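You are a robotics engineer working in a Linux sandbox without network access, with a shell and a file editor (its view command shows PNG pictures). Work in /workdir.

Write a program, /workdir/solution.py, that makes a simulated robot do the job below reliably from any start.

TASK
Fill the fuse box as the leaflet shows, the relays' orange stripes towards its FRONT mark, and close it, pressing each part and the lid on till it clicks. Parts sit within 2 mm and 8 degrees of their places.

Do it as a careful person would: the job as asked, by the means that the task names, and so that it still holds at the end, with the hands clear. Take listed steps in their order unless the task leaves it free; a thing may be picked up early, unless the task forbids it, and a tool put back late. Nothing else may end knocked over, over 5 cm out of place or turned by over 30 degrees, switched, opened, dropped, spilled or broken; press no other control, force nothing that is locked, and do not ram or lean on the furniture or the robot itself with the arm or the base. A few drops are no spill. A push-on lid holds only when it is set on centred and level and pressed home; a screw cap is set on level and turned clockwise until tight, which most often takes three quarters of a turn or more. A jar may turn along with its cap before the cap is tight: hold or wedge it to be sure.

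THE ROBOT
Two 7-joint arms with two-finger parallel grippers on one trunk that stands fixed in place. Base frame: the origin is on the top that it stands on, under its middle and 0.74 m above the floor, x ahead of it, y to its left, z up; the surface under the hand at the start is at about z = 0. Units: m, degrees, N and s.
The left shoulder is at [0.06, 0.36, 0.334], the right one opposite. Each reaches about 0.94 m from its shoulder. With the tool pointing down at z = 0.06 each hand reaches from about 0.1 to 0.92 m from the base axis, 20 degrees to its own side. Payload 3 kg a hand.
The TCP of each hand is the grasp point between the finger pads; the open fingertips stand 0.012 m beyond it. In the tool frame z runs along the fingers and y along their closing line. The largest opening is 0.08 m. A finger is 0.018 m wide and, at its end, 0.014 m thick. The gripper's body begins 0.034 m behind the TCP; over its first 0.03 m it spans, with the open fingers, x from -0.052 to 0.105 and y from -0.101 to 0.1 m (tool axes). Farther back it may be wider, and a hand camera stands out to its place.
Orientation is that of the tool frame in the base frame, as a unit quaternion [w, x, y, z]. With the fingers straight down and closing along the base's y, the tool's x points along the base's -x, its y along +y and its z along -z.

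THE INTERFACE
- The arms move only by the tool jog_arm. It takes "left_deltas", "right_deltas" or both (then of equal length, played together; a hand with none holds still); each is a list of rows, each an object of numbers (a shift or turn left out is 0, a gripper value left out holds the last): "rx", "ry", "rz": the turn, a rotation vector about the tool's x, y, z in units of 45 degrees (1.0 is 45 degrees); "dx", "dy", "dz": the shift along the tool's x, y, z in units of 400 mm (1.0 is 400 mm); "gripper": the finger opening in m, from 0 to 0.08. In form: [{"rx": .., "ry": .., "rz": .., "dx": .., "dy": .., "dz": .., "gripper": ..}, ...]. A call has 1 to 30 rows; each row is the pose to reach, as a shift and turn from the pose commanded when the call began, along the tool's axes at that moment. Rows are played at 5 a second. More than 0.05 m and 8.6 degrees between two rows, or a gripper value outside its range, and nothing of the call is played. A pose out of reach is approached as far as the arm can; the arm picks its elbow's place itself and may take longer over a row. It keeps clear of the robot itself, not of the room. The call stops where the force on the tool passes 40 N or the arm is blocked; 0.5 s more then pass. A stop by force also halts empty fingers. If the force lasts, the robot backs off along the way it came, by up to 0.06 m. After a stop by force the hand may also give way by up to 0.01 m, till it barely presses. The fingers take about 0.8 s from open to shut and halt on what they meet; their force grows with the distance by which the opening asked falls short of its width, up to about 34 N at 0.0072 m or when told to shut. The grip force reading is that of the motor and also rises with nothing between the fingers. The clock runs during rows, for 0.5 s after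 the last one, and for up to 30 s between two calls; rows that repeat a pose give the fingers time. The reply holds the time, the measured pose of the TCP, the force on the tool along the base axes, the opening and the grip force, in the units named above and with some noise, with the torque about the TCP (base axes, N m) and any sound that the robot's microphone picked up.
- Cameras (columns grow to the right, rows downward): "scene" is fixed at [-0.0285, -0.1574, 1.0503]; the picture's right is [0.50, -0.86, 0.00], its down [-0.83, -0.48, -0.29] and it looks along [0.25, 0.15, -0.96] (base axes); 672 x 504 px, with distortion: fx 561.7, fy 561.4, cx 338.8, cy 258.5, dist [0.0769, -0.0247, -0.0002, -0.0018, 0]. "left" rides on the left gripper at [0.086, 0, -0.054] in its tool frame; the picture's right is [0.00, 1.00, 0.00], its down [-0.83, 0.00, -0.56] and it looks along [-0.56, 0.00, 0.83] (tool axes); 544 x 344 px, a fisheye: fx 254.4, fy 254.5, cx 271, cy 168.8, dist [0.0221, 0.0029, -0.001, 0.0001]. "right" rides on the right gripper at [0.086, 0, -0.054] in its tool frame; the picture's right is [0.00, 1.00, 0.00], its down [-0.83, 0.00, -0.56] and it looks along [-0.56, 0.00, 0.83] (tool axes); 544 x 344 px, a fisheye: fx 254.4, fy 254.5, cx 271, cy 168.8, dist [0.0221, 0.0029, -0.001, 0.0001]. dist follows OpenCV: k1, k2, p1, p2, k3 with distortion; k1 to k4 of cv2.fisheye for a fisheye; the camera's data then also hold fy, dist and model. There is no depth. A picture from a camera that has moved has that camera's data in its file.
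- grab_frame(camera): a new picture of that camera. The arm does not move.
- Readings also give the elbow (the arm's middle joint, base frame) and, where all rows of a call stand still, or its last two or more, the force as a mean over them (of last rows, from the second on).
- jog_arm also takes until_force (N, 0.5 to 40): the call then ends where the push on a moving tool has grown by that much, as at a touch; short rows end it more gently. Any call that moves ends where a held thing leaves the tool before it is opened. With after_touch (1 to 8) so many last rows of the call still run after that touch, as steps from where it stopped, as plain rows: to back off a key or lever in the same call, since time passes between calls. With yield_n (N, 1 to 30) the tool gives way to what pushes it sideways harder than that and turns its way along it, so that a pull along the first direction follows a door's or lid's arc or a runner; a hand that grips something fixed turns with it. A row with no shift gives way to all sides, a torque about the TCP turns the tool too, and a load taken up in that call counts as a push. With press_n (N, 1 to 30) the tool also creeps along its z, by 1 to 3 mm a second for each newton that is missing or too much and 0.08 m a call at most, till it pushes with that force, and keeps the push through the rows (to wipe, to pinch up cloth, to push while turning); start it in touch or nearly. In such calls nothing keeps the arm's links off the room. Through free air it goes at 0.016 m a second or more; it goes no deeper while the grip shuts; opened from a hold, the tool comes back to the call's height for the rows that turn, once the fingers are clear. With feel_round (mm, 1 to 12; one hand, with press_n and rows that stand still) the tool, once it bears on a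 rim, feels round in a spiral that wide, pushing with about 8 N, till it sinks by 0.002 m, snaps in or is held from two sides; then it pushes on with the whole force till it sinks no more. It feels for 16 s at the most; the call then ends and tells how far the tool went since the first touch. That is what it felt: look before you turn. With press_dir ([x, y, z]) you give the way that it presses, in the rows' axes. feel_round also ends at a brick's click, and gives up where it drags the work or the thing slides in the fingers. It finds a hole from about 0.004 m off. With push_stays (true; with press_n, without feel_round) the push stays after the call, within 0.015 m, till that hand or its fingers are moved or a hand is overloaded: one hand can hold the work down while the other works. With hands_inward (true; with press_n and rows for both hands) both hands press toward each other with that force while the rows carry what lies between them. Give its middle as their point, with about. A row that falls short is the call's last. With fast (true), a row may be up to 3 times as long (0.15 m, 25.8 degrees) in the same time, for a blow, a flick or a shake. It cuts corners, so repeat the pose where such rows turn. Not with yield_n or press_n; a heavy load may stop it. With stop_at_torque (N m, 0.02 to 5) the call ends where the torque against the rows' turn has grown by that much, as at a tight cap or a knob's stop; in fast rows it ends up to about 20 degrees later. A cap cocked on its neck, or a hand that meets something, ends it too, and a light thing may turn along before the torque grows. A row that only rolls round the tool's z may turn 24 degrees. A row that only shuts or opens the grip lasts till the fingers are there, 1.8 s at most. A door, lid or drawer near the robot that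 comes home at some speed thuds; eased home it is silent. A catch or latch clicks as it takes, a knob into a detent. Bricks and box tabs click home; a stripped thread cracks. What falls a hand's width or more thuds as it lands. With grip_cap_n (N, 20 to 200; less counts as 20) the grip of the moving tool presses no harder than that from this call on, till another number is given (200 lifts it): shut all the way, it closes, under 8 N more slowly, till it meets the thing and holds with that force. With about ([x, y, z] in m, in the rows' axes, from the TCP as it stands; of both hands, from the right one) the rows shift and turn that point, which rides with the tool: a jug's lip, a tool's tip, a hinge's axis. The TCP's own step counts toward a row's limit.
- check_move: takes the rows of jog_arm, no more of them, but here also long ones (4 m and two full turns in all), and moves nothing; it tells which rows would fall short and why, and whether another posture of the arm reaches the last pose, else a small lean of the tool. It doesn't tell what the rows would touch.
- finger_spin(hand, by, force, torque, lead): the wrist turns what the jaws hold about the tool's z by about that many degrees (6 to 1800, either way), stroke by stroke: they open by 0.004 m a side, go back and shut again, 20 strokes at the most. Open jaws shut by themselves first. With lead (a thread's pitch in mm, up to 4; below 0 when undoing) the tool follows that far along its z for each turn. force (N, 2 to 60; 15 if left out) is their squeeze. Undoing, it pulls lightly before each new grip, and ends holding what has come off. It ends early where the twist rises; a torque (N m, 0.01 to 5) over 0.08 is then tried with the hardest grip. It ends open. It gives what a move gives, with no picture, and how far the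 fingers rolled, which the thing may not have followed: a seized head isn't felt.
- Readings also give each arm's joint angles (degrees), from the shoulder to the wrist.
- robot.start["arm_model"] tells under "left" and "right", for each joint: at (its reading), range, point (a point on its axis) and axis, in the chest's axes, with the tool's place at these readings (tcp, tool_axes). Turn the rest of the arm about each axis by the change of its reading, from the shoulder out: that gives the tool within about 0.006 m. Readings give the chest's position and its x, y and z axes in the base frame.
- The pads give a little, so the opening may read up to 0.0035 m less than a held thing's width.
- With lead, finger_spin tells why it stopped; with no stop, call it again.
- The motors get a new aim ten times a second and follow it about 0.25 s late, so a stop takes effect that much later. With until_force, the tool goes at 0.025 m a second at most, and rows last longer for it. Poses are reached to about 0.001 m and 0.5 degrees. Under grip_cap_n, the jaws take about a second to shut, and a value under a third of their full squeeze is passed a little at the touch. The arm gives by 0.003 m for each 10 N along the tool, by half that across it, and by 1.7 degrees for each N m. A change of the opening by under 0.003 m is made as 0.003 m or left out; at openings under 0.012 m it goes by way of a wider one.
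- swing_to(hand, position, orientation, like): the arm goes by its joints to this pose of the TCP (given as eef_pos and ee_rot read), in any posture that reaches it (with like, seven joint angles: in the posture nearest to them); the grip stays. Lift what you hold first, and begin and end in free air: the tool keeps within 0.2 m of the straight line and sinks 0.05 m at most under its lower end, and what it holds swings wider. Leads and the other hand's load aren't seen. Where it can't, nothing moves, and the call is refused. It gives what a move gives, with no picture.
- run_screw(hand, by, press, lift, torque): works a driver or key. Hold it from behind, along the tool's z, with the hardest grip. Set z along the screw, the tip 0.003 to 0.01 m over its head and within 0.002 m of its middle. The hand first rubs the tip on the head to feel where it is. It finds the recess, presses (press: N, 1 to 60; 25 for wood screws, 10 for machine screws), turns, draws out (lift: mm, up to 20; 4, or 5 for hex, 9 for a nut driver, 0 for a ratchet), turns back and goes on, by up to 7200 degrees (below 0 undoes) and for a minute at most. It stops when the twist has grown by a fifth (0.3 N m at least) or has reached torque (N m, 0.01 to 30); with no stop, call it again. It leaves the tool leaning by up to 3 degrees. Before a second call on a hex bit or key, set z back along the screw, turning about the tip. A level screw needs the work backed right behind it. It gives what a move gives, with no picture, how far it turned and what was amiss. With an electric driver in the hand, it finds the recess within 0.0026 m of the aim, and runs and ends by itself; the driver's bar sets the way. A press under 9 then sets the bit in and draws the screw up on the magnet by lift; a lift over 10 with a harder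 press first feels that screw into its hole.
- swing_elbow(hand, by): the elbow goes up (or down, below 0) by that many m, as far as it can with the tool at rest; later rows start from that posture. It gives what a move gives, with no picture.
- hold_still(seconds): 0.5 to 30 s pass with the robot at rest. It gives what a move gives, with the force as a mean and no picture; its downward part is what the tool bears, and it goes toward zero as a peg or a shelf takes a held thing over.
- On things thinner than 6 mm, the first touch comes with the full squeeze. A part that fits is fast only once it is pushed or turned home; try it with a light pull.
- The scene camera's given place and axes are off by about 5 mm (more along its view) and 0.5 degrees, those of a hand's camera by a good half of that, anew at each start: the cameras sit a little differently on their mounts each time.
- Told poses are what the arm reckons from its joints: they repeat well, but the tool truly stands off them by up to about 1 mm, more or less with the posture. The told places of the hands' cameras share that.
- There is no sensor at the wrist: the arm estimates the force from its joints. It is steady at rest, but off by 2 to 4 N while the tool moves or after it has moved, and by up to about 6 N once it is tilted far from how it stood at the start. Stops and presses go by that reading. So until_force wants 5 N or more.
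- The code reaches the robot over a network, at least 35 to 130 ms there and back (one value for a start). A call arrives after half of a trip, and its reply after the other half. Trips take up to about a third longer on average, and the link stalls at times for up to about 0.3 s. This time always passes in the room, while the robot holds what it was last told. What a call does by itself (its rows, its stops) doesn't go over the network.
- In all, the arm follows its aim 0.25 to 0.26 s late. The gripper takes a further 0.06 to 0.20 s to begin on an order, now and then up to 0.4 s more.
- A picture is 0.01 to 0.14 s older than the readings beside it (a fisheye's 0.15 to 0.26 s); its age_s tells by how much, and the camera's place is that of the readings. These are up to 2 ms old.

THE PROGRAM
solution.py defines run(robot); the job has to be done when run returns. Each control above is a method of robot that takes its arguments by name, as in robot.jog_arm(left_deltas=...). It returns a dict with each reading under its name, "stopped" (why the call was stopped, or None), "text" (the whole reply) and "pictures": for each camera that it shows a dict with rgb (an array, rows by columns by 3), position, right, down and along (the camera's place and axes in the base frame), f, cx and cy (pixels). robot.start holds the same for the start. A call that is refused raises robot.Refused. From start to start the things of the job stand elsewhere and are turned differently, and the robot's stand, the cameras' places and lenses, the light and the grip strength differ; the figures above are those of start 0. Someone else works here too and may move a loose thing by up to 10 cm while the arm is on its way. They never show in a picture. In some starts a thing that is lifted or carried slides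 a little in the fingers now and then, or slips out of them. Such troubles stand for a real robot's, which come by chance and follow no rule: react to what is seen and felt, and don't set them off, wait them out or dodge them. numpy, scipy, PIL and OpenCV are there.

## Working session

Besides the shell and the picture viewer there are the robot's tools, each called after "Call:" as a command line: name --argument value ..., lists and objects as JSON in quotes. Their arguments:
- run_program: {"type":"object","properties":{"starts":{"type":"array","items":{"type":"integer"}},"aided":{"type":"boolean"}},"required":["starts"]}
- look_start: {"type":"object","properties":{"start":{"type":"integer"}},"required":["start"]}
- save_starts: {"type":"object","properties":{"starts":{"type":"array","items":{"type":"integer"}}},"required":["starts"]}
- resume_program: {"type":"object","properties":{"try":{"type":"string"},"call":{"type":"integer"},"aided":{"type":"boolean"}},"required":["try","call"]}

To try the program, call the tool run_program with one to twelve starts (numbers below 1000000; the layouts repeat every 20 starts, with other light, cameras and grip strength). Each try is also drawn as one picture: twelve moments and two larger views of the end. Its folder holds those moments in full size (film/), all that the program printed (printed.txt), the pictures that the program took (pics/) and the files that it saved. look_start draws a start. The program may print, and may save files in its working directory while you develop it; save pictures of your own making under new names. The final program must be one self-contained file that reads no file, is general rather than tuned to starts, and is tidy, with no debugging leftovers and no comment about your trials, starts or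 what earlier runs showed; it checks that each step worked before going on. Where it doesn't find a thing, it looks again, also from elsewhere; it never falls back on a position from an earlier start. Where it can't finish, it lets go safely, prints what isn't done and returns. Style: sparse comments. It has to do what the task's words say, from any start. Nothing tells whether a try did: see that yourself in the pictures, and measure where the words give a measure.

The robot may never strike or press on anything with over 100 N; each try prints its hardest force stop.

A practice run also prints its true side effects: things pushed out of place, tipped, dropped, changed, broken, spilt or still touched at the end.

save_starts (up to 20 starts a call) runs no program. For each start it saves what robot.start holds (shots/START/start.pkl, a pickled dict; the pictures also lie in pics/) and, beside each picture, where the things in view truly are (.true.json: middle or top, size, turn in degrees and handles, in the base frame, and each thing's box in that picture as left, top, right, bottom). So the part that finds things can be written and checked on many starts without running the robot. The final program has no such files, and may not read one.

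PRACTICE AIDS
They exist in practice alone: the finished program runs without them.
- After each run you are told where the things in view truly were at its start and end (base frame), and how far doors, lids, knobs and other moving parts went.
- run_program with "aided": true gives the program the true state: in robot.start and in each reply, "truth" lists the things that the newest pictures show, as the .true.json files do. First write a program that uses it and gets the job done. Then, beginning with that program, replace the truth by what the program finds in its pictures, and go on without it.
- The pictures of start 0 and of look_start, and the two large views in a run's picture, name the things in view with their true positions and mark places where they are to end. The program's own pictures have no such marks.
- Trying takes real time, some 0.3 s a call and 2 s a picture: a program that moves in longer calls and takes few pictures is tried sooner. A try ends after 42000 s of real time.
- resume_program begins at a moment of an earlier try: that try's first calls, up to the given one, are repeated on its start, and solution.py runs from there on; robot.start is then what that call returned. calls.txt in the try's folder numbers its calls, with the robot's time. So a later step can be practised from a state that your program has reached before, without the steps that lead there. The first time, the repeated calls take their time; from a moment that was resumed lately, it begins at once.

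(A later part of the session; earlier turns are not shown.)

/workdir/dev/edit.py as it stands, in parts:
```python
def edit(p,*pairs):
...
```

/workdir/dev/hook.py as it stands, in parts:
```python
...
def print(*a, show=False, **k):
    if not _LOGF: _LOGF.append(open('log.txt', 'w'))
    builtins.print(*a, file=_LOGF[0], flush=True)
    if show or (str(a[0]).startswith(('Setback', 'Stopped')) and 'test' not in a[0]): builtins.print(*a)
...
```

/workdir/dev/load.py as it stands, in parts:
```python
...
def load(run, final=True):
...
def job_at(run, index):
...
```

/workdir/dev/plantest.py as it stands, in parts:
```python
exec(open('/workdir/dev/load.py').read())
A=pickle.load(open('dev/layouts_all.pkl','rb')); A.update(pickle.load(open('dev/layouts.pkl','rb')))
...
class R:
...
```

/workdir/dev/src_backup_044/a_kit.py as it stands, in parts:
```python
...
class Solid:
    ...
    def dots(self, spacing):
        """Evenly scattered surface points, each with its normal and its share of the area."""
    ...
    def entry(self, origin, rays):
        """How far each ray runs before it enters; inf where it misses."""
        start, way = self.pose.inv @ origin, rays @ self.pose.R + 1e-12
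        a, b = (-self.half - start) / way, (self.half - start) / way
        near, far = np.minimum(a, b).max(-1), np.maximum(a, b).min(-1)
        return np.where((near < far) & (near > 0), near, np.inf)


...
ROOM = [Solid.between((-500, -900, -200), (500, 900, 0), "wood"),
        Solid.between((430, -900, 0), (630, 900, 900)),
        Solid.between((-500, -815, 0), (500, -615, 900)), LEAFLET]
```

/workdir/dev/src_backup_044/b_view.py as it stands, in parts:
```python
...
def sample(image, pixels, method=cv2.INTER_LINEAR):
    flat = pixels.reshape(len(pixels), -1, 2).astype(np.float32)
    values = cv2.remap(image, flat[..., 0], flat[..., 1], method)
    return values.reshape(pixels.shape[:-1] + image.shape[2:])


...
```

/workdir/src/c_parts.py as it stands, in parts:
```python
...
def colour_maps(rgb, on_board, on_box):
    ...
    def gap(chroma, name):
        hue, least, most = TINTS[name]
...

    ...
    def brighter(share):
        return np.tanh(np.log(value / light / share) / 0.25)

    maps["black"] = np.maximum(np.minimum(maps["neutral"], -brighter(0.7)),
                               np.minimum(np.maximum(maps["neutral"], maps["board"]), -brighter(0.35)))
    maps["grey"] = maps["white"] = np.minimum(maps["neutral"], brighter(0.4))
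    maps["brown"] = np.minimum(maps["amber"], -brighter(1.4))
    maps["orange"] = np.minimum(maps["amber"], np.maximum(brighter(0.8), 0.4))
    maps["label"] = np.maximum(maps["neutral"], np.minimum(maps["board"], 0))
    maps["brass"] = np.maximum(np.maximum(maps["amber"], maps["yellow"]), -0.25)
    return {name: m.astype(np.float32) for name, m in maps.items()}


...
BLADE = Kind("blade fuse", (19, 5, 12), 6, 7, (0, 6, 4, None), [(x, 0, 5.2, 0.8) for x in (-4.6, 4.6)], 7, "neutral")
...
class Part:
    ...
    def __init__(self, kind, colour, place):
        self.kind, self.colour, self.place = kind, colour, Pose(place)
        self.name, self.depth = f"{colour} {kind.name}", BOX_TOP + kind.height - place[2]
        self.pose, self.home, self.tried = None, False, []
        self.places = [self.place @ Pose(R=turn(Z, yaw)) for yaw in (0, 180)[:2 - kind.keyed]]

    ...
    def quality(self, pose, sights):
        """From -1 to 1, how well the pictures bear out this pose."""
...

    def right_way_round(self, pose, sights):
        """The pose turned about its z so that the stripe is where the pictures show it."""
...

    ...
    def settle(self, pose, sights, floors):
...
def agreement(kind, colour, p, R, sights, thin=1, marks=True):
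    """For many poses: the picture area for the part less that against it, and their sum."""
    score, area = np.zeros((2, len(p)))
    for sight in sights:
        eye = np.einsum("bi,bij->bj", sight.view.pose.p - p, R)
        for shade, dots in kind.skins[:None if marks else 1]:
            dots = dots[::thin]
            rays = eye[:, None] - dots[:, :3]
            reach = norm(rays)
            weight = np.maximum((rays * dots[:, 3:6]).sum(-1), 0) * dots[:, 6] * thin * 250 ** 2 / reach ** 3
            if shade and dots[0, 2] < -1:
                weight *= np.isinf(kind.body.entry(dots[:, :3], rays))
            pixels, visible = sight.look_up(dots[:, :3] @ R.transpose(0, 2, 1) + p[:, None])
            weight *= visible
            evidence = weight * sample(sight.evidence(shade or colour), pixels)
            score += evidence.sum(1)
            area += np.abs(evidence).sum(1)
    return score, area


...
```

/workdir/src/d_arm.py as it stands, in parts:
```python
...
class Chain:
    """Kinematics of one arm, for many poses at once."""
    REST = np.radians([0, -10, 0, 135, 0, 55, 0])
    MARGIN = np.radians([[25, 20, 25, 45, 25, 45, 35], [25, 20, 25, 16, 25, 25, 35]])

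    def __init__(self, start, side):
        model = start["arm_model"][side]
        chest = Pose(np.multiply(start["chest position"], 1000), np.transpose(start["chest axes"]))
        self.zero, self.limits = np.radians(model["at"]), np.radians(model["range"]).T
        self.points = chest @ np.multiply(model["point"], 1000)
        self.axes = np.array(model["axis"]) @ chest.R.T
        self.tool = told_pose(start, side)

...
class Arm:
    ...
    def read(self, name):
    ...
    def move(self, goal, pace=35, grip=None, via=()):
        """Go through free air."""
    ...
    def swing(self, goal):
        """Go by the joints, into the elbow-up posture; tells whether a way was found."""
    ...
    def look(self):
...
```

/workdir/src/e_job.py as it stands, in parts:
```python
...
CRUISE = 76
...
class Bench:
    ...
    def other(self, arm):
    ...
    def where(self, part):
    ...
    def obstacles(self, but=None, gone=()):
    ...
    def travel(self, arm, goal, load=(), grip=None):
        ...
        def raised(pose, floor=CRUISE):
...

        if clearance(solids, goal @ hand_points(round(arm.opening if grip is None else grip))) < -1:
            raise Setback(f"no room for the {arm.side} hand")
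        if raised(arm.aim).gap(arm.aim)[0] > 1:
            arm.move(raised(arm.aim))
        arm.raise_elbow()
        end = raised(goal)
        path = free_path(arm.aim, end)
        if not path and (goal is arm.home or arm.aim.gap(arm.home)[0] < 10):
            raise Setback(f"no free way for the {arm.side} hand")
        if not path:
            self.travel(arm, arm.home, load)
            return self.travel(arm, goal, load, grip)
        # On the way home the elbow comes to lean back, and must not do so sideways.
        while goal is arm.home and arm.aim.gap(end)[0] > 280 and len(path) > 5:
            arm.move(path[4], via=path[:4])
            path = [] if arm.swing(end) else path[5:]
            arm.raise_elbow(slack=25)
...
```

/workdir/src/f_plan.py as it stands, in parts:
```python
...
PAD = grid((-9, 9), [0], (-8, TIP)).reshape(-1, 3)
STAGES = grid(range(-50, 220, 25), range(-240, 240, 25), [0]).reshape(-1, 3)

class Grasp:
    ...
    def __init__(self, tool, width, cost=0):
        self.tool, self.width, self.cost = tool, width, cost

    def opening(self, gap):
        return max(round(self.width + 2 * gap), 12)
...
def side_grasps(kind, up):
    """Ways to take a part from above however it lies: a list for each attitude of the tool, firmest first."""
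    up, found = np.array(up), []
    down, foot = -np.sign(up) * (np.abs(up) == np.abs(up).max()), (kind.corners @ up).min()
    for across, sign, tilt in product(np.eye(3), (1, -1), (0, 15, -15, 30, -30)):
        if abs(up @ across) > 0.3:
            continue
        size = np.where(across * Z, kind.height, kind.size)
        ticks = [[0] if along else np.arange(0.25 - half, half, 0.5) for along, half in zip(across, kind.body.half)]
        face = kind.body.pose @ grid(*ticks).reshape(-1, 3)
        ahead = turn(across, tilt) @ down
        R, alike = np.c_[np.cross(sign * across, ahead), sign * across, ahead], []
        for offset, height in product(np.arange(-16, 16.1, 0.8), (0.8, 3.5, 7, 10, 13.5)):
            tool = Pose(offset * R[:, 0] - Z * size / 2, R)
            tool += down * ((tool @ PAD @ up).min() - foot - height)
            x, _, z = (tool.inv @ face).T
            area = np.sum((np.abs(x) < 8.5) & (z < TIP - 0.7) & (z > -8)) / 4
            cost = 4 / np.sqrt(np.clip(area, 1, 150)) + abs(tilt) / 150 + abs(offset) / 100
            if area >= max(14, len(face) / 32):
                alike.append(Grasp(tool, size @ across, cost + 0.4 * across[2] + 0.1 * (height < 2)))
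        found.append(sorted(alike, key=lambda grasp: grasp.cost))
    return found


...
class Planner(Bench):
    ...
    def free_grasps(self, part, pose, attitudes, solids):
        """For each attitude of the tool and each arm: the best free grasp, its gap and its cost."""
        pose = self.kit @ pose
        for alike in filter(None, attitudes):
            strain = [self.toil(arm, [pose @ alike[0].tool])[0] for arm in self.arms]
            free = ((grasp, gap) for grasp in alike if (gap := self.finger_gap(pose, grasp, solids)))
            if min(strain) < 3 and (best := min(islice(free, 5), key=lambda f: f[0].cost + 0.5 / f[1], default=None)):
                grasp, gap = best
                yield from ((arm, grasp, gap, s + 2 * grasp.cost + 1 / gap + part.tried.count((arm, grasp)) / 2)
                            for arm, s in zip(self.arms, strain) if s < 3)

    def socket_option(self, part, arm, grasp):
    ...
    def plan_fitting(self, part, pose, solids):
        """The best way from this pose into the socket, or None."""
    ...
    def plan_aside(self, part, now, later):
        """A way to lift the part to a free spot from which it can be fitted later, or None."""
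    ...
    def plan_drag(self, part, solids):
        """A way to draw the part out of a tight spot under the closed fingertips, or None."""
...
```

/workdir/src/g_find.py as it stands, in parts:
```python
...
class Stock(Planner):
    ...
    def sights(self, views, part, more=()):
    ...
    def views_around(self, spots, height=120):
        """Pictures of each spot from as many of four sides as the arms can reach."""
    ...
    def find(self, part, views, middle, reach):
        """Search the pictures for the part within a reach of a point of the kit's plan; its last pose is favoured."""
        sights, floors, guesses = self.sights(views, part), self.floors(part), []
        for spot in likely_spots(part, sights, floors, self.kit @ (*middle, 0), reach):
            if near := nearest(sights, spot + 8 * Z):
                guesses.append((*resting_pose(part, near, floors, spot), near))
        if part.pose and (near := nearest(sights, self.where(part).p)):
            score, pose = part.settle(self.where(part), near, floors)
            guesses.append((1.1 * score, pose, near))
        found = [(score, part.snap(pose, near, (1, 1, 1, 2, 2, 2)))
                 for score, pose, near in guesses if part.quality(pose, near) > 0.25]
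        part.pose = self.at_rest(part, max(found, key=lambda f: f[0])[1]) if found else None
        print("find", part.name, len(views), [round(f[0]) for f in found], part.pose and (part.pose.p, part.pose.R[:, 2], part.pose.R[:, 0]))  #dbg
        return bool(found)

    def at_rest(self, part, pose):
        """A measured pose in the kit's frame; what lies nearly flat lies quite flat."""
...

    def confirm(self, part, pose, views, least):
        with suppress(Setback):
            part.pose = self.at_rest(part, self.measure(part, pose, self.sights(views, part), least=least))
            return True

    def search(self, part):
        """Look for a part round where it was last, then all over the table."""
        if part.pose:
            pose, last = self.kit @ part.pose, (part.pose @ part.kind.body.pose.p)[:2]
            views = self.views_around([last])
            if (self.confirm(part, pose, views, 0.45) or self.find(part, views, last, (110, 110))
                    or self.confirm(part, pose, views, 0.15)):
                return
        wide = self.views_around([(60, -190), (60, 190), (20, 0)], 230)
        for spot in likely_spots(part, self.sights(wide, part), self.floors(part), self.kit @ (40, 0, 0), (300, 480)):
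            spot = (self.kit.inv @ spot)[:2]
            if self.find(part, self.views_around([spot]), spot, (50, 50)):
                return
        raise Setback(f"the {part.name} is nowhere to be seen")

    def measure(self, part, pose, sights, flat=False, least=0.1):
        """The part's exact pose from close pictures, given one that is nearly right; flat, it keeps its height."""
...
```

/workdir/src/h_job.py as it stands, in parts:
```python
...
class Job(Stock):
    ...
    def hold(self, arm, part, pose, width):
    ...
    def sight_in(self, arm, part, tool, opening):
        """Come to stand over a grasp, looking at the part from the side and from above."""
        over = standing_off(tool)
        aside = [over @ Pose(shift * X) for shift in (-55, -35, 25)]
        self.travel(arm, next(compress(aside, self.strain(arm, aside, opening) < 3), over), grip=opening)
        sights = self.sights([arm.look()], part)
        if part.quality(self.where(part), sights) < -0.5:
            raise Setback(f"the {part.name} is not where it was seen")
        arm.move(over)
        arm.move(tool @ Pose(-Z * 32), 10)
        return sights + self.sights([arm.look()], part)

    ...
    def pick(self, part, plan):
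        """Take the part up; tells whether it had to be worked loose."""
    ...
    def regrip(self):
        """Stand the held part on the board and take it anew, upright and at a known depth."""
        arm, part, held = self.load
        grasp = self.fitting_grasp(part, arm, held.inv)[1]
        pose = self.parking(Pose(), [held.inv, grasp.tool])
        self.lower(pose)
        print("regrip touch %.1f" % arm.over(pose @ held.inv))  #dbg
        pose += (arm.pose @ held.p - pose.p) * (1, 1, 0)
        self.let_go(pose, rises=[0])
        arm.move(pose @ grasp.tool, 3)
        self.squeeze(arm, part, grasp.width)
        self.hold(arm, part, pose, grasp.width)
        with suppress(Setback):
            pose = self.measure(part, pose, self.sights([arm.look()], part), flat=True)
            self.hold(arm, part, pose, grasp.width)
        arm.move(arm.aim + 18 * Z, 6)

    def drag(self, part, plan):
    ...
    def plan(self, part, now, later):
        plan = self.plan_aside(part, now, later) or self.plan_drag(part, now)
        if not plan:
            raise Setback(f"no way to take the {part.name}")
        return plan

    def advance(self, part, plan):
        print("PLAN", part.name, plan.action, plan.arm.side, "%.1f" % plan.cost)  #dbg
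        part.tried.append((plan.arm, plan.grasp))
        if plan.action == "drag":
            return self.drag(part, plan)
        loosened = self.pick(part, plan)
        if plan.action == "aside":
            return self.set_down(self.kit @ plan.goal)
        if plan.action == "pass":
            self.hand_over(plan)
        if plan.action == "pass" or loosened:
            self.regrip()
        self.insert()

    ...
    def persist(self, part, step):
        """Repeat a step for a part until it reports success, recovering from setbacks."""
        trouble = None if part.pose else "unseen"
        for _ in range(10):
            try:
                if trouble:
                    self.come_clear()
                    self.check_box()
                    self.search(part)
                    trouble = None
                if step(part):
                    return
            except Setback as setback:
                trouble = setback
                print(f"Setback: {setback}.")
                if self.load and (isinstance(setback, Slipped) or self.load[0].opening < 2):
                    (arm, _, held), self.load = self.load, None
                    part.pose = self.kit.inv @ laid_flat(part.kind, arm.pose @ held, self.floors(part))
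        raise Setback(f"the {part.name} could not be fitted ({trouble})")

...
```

```bash
cd /workdir && cat > dev/e1.py <<'EOF'
exec(open('/workdir/dev/edit.py').read())
edit('src/d_arm.py',
 ("[[25, 20, 25, 45, 25, 45, 35], [25, 20, 25, 16, 25, 25, 35]])", "[[25, 20, 25, 14, 25, 45, 35], [25, 20, 25, 16, 25, 25, 35]])"),
 ("""        self.points = chest @""", """        self.limits[0, 3] = np.radians(38)  # straighter than this, the elbow gains no reach
        self.points = chest @"""))
edit('src/e_job.py',
 ("""        if not path and (goal is arm.home or arm.aim.gap(arm.home)[0] < 10):
""", """        if not path and goal is arm.home:
            arm.move(raised(arm.aim, CRUISE + 60))
            if arm.swing(end):
                return arm.move(goal, grip=grip)
        if not path and (goal is arm.home or arm.aim.gap(arm.home)[0] < 10):
"""))
edit('src/f_plan.py',
 ("range(-50, 220, 25)", "range(-50, 180, 25)"),
 ("        if abs(up @ across) > 0.3:\n", "        if abs(up @ across) > 0.3 or (kind is BLADE and across[2]):\n"),
 ("""        self.tool, self.width, self.cost = tool, width, cost
""", """        self.tool, self.width, self.cost = tool, width, cost
        self.axis = np.abs(tool.R[:, 1]).argmax()
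"""),
 ("""                yield from ((arm, grasp, gap, s + 2 * grasp.cost + 1 / gap + part.tried.count((arm, grasp)) / 2)
                            for arm, s in zip(self.arms, strain) if s < 3)
""", """                worn = sum(0.5 * (other is grasp) + 0.25 * (other.axis == grasp.axis) for other in part.failed)
                yield from ((arm, grasp, gap, s + 2 * grasp.cost + 1 / gap + worn)
                            for arm, s in zip(self.arms, strain) if s < 3)
"""))
edit('src/c_parts.py',
 ("self.pose, self.home, self.tried = None, False, []", "self.pose, self.home, self.failed = None, False, []"),
 ("""            evidence = weight * sample(sight.evidence(shade or colour), pixels)
""", """            if not shade and colour in ("black", "grey", "white"):
                # The upright faces of a colourless part take on the table's tint.
                weight *= 1 - 0.85 * (np.abs(R[:, 2] @ dots[:, 3:6].T) < 0.7) * sample(sight.colours["warm"], pixels)
            evidence = weight * sample(sight.evidence(shade or colour), pixels)
"""),
 ("""    maps["label"] =""", """    maps["warm"] = ~on_board * (np.minimum(gaps["wood"], gaps["amber"]) == best)
    maps["label"] ="""))
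edit('src/g_find.py',
 ("            score, pose = part.settle(self.where(part), near, floors)\n", "            score, pose = part.settle(self.where(part), near, ROOM[:1])\n"),
 (("    def confirm(self, part, pose, views, least):", "        wide = self.views_around"),
  '''    def search(self, part):
        """Look for a part round where it was last, then all over the table."""
        if part.pose:
            pose, last = self.kit @ part.pose, (part.pose @ part.kind.body.pose.p)[:2]
            views = self.views_around([last])
            if self.find(part, views, last, (110, 110)):
                return
            with suppress(Setback):
                part.pose = self.at_rest(part, self.measure(part, pose, self.sights(views, part), least=0.15))
                return
'''))
edit('src/h_job.py',
 ("""        plan = self.plan_aside(part, now, later) or self.plan_drag(part, now)
""", """        plan = self.plan_aside(part, now, later)
        if not plan or plan.cost > 6.5:
            plan = self.plan_drag(part, now) or plan
"""),
 ("""        part.tried.append((plan.arm, plan.grasp))
        if plan.action == "drag":
            return self.drag(part, plan)
        loosened = self.pick(part, plan)
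""", """        if plan.action == "drag":
            return self.drag(part, plan)
        part.failed.append(plan.grasp)
        loosened = self.pick(part, plan)
        part.failed.pop()
"""),
 ("for _ in range(10):", "for _ in range(15):"),
 ("""            pose = self.measure(part, pose, self.sights([arm.look()], part), flat=True)
            self.hold(arm, part, pose, grasp.width)
""", """            sights = self.sights([arm.look()], part)
            pose = part.right_way_round(self.measure(part, pose, sights, flat=True), sights)
            self.hold(arm, part, pose, grasp.width)
"""))
EOF
python dev/e1.py; cat > dev/x.py <<'EOF'
exec(open('/workdir/dev/load.py').read())
L, vs = load('045_start422')
j = job_at('045_start422', 9); part = j.parts[0]; part.pose=None
j.find(part, vs[56:60], (233,335), (50,50)); print(part.quality(j.kit@part.pose, j.sights(vs[56:60], part)), j.kit @ part.pose @ part.kind.body.pose.p)
j = job_at('045_start422', 9); part = j.parts[0]
j.find(part, vs[40:44], part.pose.p[:2], (110,110)); print(part.pose and part.quality(j.kit@part.pose, j.sights(vs[40:44], part)))
L, vs = load('045_start438')
for st in (39,41,43,51):
    j = job_at('045_start438', st); part = j.parts[13]
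    views=[v for v in vs if L['states'][st]['call'] < v.entry['call'] <= L['states'][st+1]['call']]
    j.find(part, views, (part.pose @ part.kind.body.pose.p)[:2], (110,110))
    solids = j.obstacles(but=part)
    plan = j.plan_fitting(part, part.pose, solids) or j.plan(part, solids, solids)
    print(st, plan.action, plan.arm.side, plan.cost, plan.grasp.axis, plan.goal and plan.goal.p - part.pose.p)
EOF
python dev/x.py; (python dev/plantest.py 0 1 2 3 4 5 6 7 8 9 > /tmp/p1.txt 2>&1 &); python dev/plantest.py 10 11 12 13 14 15 16 17 18 19 > /tmp/p2.txt 2>&1; sleep 5; cat /tmp/p1.txt /tmp/p2.txt | grep -v "^[0-9]* [rl][0-9]" | cut -c1-120
```

```text
find black cube relay 4 [3356] (array([226.79, 319.07,  14.  ]), array([-0.28, -0.96, -0.  ]), array([-0.96,  0.28,  0.  ]))
0.5461678642517408 [436.64 370.67  14.  ]
find black cube relay 4 [1423] (array([226.99, 318.92,  14.  ]), array([-0.29, -0.96, -0.  ]), array([ 0.,  0., -1.]))
0.5500495711300039
find orange blade fuse 4 [1939, 2132] (array([198.76, 145.05,  14.5 ]), array([-0.55, -0.84,  0.  ]), array([-0.84,  0.55, -0.  ]))
39 drag right 7.074059187381124e-09 2 [-24.   0.   0.]
find orange blade fuse 4 [1952, 1400] (array([208.05, 154.56,  14.5 ]), array([0.4 , 0.92, 0.  ]), array([-0.92,  0.4 , -0.  ]))
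41 drag right 7.258029441435717e-09 2 [-34.   0.   0.]
find orange blade fuse 4 [1980, 1428] (array([209.64, 156.51,  14.5 ]), array([0.43, 0.9 , 0.  ]), array([-0.9 ,  0.43,  0.  ]))
43 drag right 7.1518080280673194e-09 2 [-34.   0.   0.]
find orange blade fuse 4 [1957, 1407] (array([213.13, 163.93,  14.5 ]), array([0.43, 0.9 , 0.  ]), array([-0.9 ,  0.43,  0.  ]))
51 drag right 6.8006843273190975e-09 2 [-34.   0.   0.]
Still running in the background as job /tmp/bash_jobs.1000/4226d4997df8 (pid 14309).
```

```bash
cat /tmp/bash_jobs.1000/4226d4997df8/rc; echo ---; cat /tmp/p1.txt | tail -50; echo ---; cat /tmp/p2.txt | tail -50
```

```text
---
---cat: /tmp/bash_jobs.1000/4226d4997df8/rc: No such file or directory
```

```bash
cd /workdir; wc -l src/*.py; cat src/a_kit.py src/b_view.py
```

```text
  166 src/a_kit.py
  204 src/b_view.py
  369 src/c_parts.py
  230 src/d_arm.py
  180 src/e_job.py
  249 src/f_plan.py
  127 src/g_find.py
  389 src/h_job.py
 1914 total
"""Fill the fuse box as its leaflet shows and close it. Lengths are in mm."""
import time
from contextlib import suppress
from dataclasses import dataclass, replace
from functools import cache, cached_property
from itertools import compress, islice, product

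import cv2
import numpy as np
from scipy.optimize import least_squares
from scipy.spatial.transform import Rotation


class Setback(Exception):
    """A step did not work and has to be tried again."""


class Refusal(Setback):
    """The robot has turned a call down."""


class Slipped(Setback):
    """What was held has left the fingers."""


# ---------------------------------------------------------------- geometry

X, Y, Z = np.eye(3)


def turn(axis, degrees):
    return Rotation.from_rotvec(np.multiply(axis, degrees), degrees=True).as_matrix()


def turn_of(matrix):
    return Rotation.from_matrix(matrix).as_rotvec(degrees=True)


def norm(v):
    return np.linalg.norm(v, axis=-1)


def grid(*axes):
    return np.stack(np.meshgrid(*axes, indexing="ij"), -1).astype(float)


class Pose:
    def __init__(self, p=(0, 0, 0), R=np.eye(3)):
        self.p, self.R = np.array(p, float), R

    def __matmul__(self, other):
        if isinstance(other, Pose):
            return Pose(self @ other.p, self.R @ other.R)
        return np.asarray(other) @ self.R.T + self.p

    def __add__(self, shift):
        return Pose(self.p + shift, self.R)

    @property
    def inv(self):
        return Pose(-self.p @ self.R, self.R.T)

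    def nudged(self, v):
        """Shifted and turned by six numbers in its own axes."""
        return self @ Pose(v[:3], turn(v[3:6], 1))

    def towards(self, other, share):
        spin = turn(turn_of(self.R.T @ other.R), share)
        return Pose(self.p + share * (other.p - self.p), self.R @ spin)

    def gap(self, other):
        return norm(other.p - self.p), norm(turn_of(self.R.T @ other.R))


class Solid:
    """A cuboid. Without a colour it may look like anything."""

    def __init__(self, pose, size, colour=None):
        self.pose, self.half, self.colour = pose, np.array(size, float) / 2, colour

    @classmethod
    def between(cls, low, high, colour=None):
        return cls(Pose(np.add(low, high) / 2), np.abs(np.subtract(high, low)), colour)

    @classmethod
    def standing(cls, x, y, length, width, foot, top, colour=None):
        return cls(Pose((x, y, (foot + top) / 2)), (length, width, top - foot), colour)

    def placed(self, frame, colour=None):
        return Solid(frame @ self.pose, 2 * self.half, colour or self.colour)

    def corners(self):
        return self.pose @ (grid(*[(-1, 1)] * 3).reshape(-1, 3) * self.half)

    def skin(self, spacing):
        counts = np.ceil(2 * self.half / spacing).astype(int) + 1
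        unit = grid(*[np.linspace(-1, 1, n) for n in counts]).reshape(-1, 3)
        return self.pose @ (unit[np.abs(unit).max(1) == 1] * self.half)

    def dots(self, spacing):
        """Evenly scattered surface points, each with its normal and its share of the area."""
        rows = []
        for normal in np.r_[np.eye(3), -np.eye(3)]:
            area = 4 * self.half[normal == 0].prod()
            count = np.arange(max(1, round(area / spacing ** 2))) + 0.5
            unit = np.tile(normal, (len(count), 1))
            unit[:, normal == 0] = 2 * np.c_[count / len(count), count * 0.618034 % 1] - 1
            rows += [np.r_[self.pose @ (u * self.half), normal, area / len(count)] for u in unit]
        return np.array(rows)

    def distance(self, points):
        out = np.abs(self.pose.inv @ points) - self.half
        return norm(np.maximum(out, 0)) + np.minimum(out.max(-1), 0)

    def entry(self, origin, rays):
        """How far each ray runs before it enters; inf where it misses."""
        start, way = self.pose.inv @ origin, rays @ self.pose.R + 1e-12
        a, b = (-self.half - start) / way, (self.half - start) / way
        near, far = np.minimum(a, b).max(-1), np.maximum(a, b).min(-1)
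        return np.where((near < far) & (near > 0), near, np.inf)


class Post(Solid):
    """An upright cylinder, for keeping clear of."""

    def distance(self, points):
        return norm((points - self.pose.p)[..., :2]) - self.half[0]


def first_hit(solids, origin, rays):
    return np.min([s.entry(origin, rays) for s in solids] + [np.full(rays.shape[:-1], np.inf)], 0)


def clearance(solids, points, most=20):
    low, high = points.min(0) - most, points.max(0) + most
    near = [s for s in solids
            if np.all(np.abs(s.pose.p - (low + high) / 2)
                      < (high - low) / 2 + np.abs(s.pose.R) @ s.half)]
    return min([s.distance(points).min() for s in near] + [most])


# ---------------------------------------------------------------- the kit
# Kit frame: origin on the table under the box's middle, FRONT towards -x.

BOARD_TOP, BOX_TOP = 12, 50
BOX_SIZE = (121, 216)
LABEL_ROWS = (
    (18.8, (86.1, 42.2, -2.0, -37.6, -66.0, -93.9), (11, 9.5, 14.5, 9, 14, 11)),
    (-17.3, (86.5, 43.5, 0.6, -42.9, -86.0), (10, 10, 10, 10, 10)),
    (-57.3, (94.5, 67.5, 40.9, 13.7, -13.5, -40.2, -67.9, -94.5), (10, 10, 7.5, 10, 10, 10, 11, 10)),
)
LABELS = np.array([(x, y, BOX_TOP) for x, ys, _ in LABEL_ROWS for y in ys])
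LABEL_REACH = np.concatenate([row[2] for row in LABEL_ROWS])

BOARD = Solid.standing(71, 0, 297, 547, 0, BOARD_TOP, "board")
BOX = [Solid.standing(0, 0, 129, 223, BOARD_TOP, 43.5, "box"),
       Solid.standing(0, 0, *BOX_SIZE, 43.5, BOX_TOP, "box")]
CRADLE = ([Solid.standing(0, y, 60, 8, BOARD_TOP, 26, "white") for y in (-117, 117)]
          + [Solid.standing(x, y, 8, 30, BOARD_TOP, 26, "white") for x in (-70, 70) for y in (-83.5, 83.5)])
PRINT = [Solid.standing(x, y, 8, 2 * reach + 2, BOX_TOP, BOX_TOP + 0.1, "white")
         for (x, y, _), reach in zip(LABELS, LABEL_REACH)]
FILLED_BOX = Solid.standing(0, 0, *BOX_SIZE, BOARD_TOP, 64)
LEAFLET = Solid(Pose((240, 0, 0), turn(Y, 30.5)) @ Pose((10, 0, 155)), (20, 520, 320))
ROOM = [Solid.between((-500, -900, -200), (500, 900, 0), "wood"),
        Solid.between((430, -900, 0), (630, 900, 900)),
        Solid.between((-500, -815, 0), (500, -615, 900)), LEAFLET]


# ---------------------------------------------------------------- hands and cameras

DOWN = np.diag([-1.0, 1.0, -1.0])
TIP, WRIST = 12.9, -215
CAMERA = Pose((86, 0, -54.6), turn(Y, -34.24) @ turn(Z, 90))
PALM = [Solid.between((-33, -101, -140), (33, 101, -34)),
        Solid.between((-53, -32, -140), (106, 32, -34))]


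def fingers(opening):
    inner = opening / 2
    return [Solid.between((-width, side * (inner + near), low), (width, side * (inner + far), high))
            for side in (-1, 1)
            for width, near, far, low, high in ((9, 0, 14, -8, TIP), (10.5, 3, 24, -20, -8),
                                                (10.5, 12, 34, -34, -20))]


class View:
    """A fisheye picture with the pose of the hand that took it."""

    def __init__(self, picture, tool, mount, opening, gains):
        self.rgb, self.opening = np.float32(picture["rgb"] * gains), opening
        self.focal = np.array([picture["f"], picture["fy"]])
        self.middle = np.array([picture["cx"], picture["cy"]])
        self.warp = np.r_[picture["dist"][::-1], 1]
        self.size = np.array(self.rgb.shape[1::-1])
        self.grey = self.rgb.mean(-1)
        self.set_pose(tool, mount)

    def set_pose(self, tool, mount):
        self.tool, self.pose = tool, tool @ mount
        self.hand = [s.placed(tool, "grey") for s in fingers(self.opening) + PALM[:1]]

    @property
    def all_pixels(self):
        return grid(*map(np.arange, self.size)).transpose(1, 0, 2)

    @cached_property
    def all_rays(self):
        return self.rays(self.all_pixels).astype(np.float32)

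    def project(self, points, pose=None):
        q = (pose or self.pose).inv @ points
        radius = norm(q[..., :2]) + 1e-9
        angle = np.arctan2(radius, q[..., 2])
        scale = angle * np.polyval(self.warp, angle ** 2) / radius
        return q[..., :2] * scale[..., None] * self.focal + self.middle

    def rays(self, pixels):
        flat = (pixels - self.middle) / self.focal
        angle = bent = norm(flat) + 1e-9
        for _ in range(5):
            angle = bent / np.polyval(self.warp, angle ** 2)
        return np.concatenate([flat * (np.sin(angle) / bent)[..., None],
                               np.cos(angle)[..., None]], -1) @ self.pose.R.T

    def covers(self, pixels):
        inside = np.all((pixels > 3) & (pixels < self.size - 4), -1)
        return inside & (norm((pixels - self.middle) / self.focal) < 1.04)

    def sees(self, points, solids=()):
        rays = points - self.pose.p
        free = first_hit(self.hand + list(solids), self.pose.p, rays / norm(rays)[..., None])
        return self.covers(self.project(points)) & (free > norm(rays) - 1)


def sample(image, pixels, method=cv2.INTER_LINEAR):
    flat = pixels.reshape(len(pixels), -1, 2).astype(np.float32)
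    values = cv2.remap(image, flat[..., 0], flat[..., 1], method)
    return values.reshape(pixels.shape[:-1] + image.shape[2:])


# ---------------------------------------------------------------- finding the box

def find_box(view):
    """Rough pose of the kit: a dark rectangle with the white labels on it."""
    step = 1.5
    plan = grid(np.arange(0, 620, step), np.arange(-400, 400, step), [BOX_TOP])[:, :, 0]
    seen = view.sees(plan)
    image = np.log(sample(view.grey, view.project(plan)) + 10)
    image = np.where(seen, image - np.median(image[seen]), 0).astype(np.float32)
    cells = grid(*[np.arange(-96, 97) * step] * 2)
    outside = (np.abs(cells) - np.divide(BOX_SIZE, 2)).max(-1)
    text = np.any([np.all(np.abs(cells - label[:2]) < (3.5, reach - 1), -1)
                   for label, reach in zip(LABELS, LABEL_REACH)], 0)
    blank, around = (outside < 0) & ~text, (outside > 8) & (outside < 20)
    pattern = (text / text.sum() + 0.5 * around / around.sum()
               - 1.5 * blank / blank.sum()).astype(np.float32)

    def match(yaw):
        turned = cv2.warpAffine(pattern, cv2.getRotationMatrix2D((96, 96), yaw, 1), pattern.shape)
        score = cv2.filter2D(image, -1, turned, borderType=cv2.BORDER_CONSTANT)
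        return score.max(), yaw, plan.reshape(-1, 3)[score.argmax()] * (1, 1, 0)

    rough = max(map(match, range(-180, 180, 5)), key=lambda m: m[0])[1]
    _, yaw, place = max(map(match, rough + np.arange(-3, 3.1, 0.5)), key=lambda m: m[0])
    return Pose(place, turn(Z, yaw))


def read_labels(view, kit):
    """The socket labels that are in plain sight, and their pixel centres."""
    points, pixels = [], []
    for label, reach in zip(LABELS, LABEL_REACH):
        centre = label
        patch = grid(np.linspace(-6.3, 6.3, 43), np.linspace(-reach - 0.6, reach + 0.6, 75), [0])[:, :, 0]
        if not view.sees(kit @ (centre + patch[::21, ::37])).all():
            continue
        for _ in range(5):
            grey = sample(view.grey, view.project(kit @ (centre + patch)))
            dark, bright = np.percentile(grey, (35, 98))
            ink = np.clip(grey - dark - 0.15 * (bright - dark), 0, None) + 1e-6
            peak = cv2.dilate(cv2.GaussianBlur(grey, (0, 0), 1).max(0)[None], np.ones((1, 17)))
            ink /= np.maximum(cv2.GaussianBlur(peak, (0, 0), 5) - dark, 10)
            centre = centre + np.tensordot(ink, patch, 2) / ink.sum()
        if bright > dark + 25 and np.percentile(grey[[0, -1]], 95) < dark + 0.35 * (bright - dark):
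            points.append(label)
            pixels.append(view.project(kit @ centre))
    return np.reshape(points, (-1, 3)), np.reshape(pixels, (-1, 2))


def levelled(pose):
    return Pose(pose.p * (1, 1, 0), turn(Z, turn_of(pose.R)[2]))


def align(view, box, read, leeway):
    """The box's pose as this one view has it, and how many of the points read in it agree."""
    start, move = box, np.zeros(6)
    for _ in range(3):
        points, pixels = read(box)

        def misses(v):
            return np.r_[(view.project(start.nudged(v) @ points) - pixels).ravel() / 0.25, v / leeway]

        move = least_squares(misses, move, loss="soft_l1").x
        box = start.nudged(move)
    return box, int(np.sum(norm(view.project(box @ points) - pixels) < 0.8))


def fit_labels(view, box, leeway=(8, 8, 8, 1, 1, 2)):
    return align(view, box, lambda guess: read_labels(view, guess), leeway)


class Lettering:
    """The look of the empty box's labels, half by half, to find them again where parts hide some."""
    STEP, REACH = 0.25, 16
    SPOTS = np.concatenate([LABELS + side * LABEL_REACH[:, None] * Y for side in (-0.45, 0.45)])
    PATCH = STEP * grid(range(-13 - REACH, 17 + REACH), range(-22 - REACH, 23 + REACH), [0])[:, :, 0]
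    CORE = np.s_[REACH:-REACH, REACH:-REACH]

    def __init__(self):
        self.looks = np.zeros((len(self.SPOTS),) + self.PATCH[self.CORE].shape[:2], np.float32)

    def patches(self, view, box, solids=()):
        rim = self.SPOTS[:, None] + grid((-4, 0, 4.5), (-6, -2, 2, 6), [0]).reshape(-1, 3)
        for index in np.flatnonzero(view.sees(box @ rim, solids).all(1)):
            yield index, np.sqrt(sample(view.grey, view.project(box @ (self.SPOTS[index] + self.PATCH))))

    def learn(self, view, box):
        box, count = fit_labels(view, box)
        for index, patch in self.patches(view, box) if count >= 6 else ():
            core = patch[self.CORE]
            self.looks[index] += (core - core.mean()) * (150 / norm(box @ self.SPOTS[index] - view.pose.p)) ** 8

    def read(self, view, box, solids):
        points, pixels = [], []
        for index, patch in self.patches(view, box, solids):
            match = cv2.matchTemplate(patch, self.looks[index], cv2.TM_CCOEFF_NORMED)
            peak = np.array(np.unravel_index(match.argmax(), match.shape)) - self.REACH
            if self.looks[index].any() and match.max() > 0.8 and np.abs(peak).max() < self.REACH:
                points.append(self.SPOTS[index])
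                pixels.append(view.project(box @ (points[-1] + (*self.STEP * peak, 0))))
        return np.reshape(points, (-1, 3)), np.reshape(pixels, (-1, 2))

    def fit(self, view, box, solids):
        return align(view, box, lambda guess: self.read(view, guess, solids), (1.5, 1.5, 0.3, 0.08, 0.08, 0.4))


def fit_mount(views, kit, mount):
    """Camera mount and kit pose from several views of the labels; the kit's height is known."""
    loose = (8, 8, 8, 2, 2, 1)
    readings = []
    for view in views:
        seen, count = fit_labels(view, kit, leeway=loose)
        if count >= 6:
            points, pixels = read_labels(view, seen)
            good = norm(view.project(seen @ points) - pixels) < 0.8
            readings.append((view, points[good], pixels[good]))
    if len(readings) < 3:
        raise Setback("too few views show the box's labels")

    def unpack(v):
        return kit.nudged([v[0], v[1], 0, 0, 0, v[2]]), mount.nudged(v[3:9])

    def misses(v):
        box, camera = unpack(v)
        out = [v[3:6] / 5, v[6:9] / 0.6]
        for (view, points, pixels), slop in zip(readings, v[9:].reshape(-1, 6)):
            off = view.project(box @ points, view.tool.nudged(slop) @ camera) - pixels
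            out += [off.ravel() / 0.15, slop[:3] / 0.3, slop[3:] / 0.05]
        return np.concatenate(out)

    return unpack(least_squares(misses, np.zeros(9 + 6 * len(readings))).x)
```

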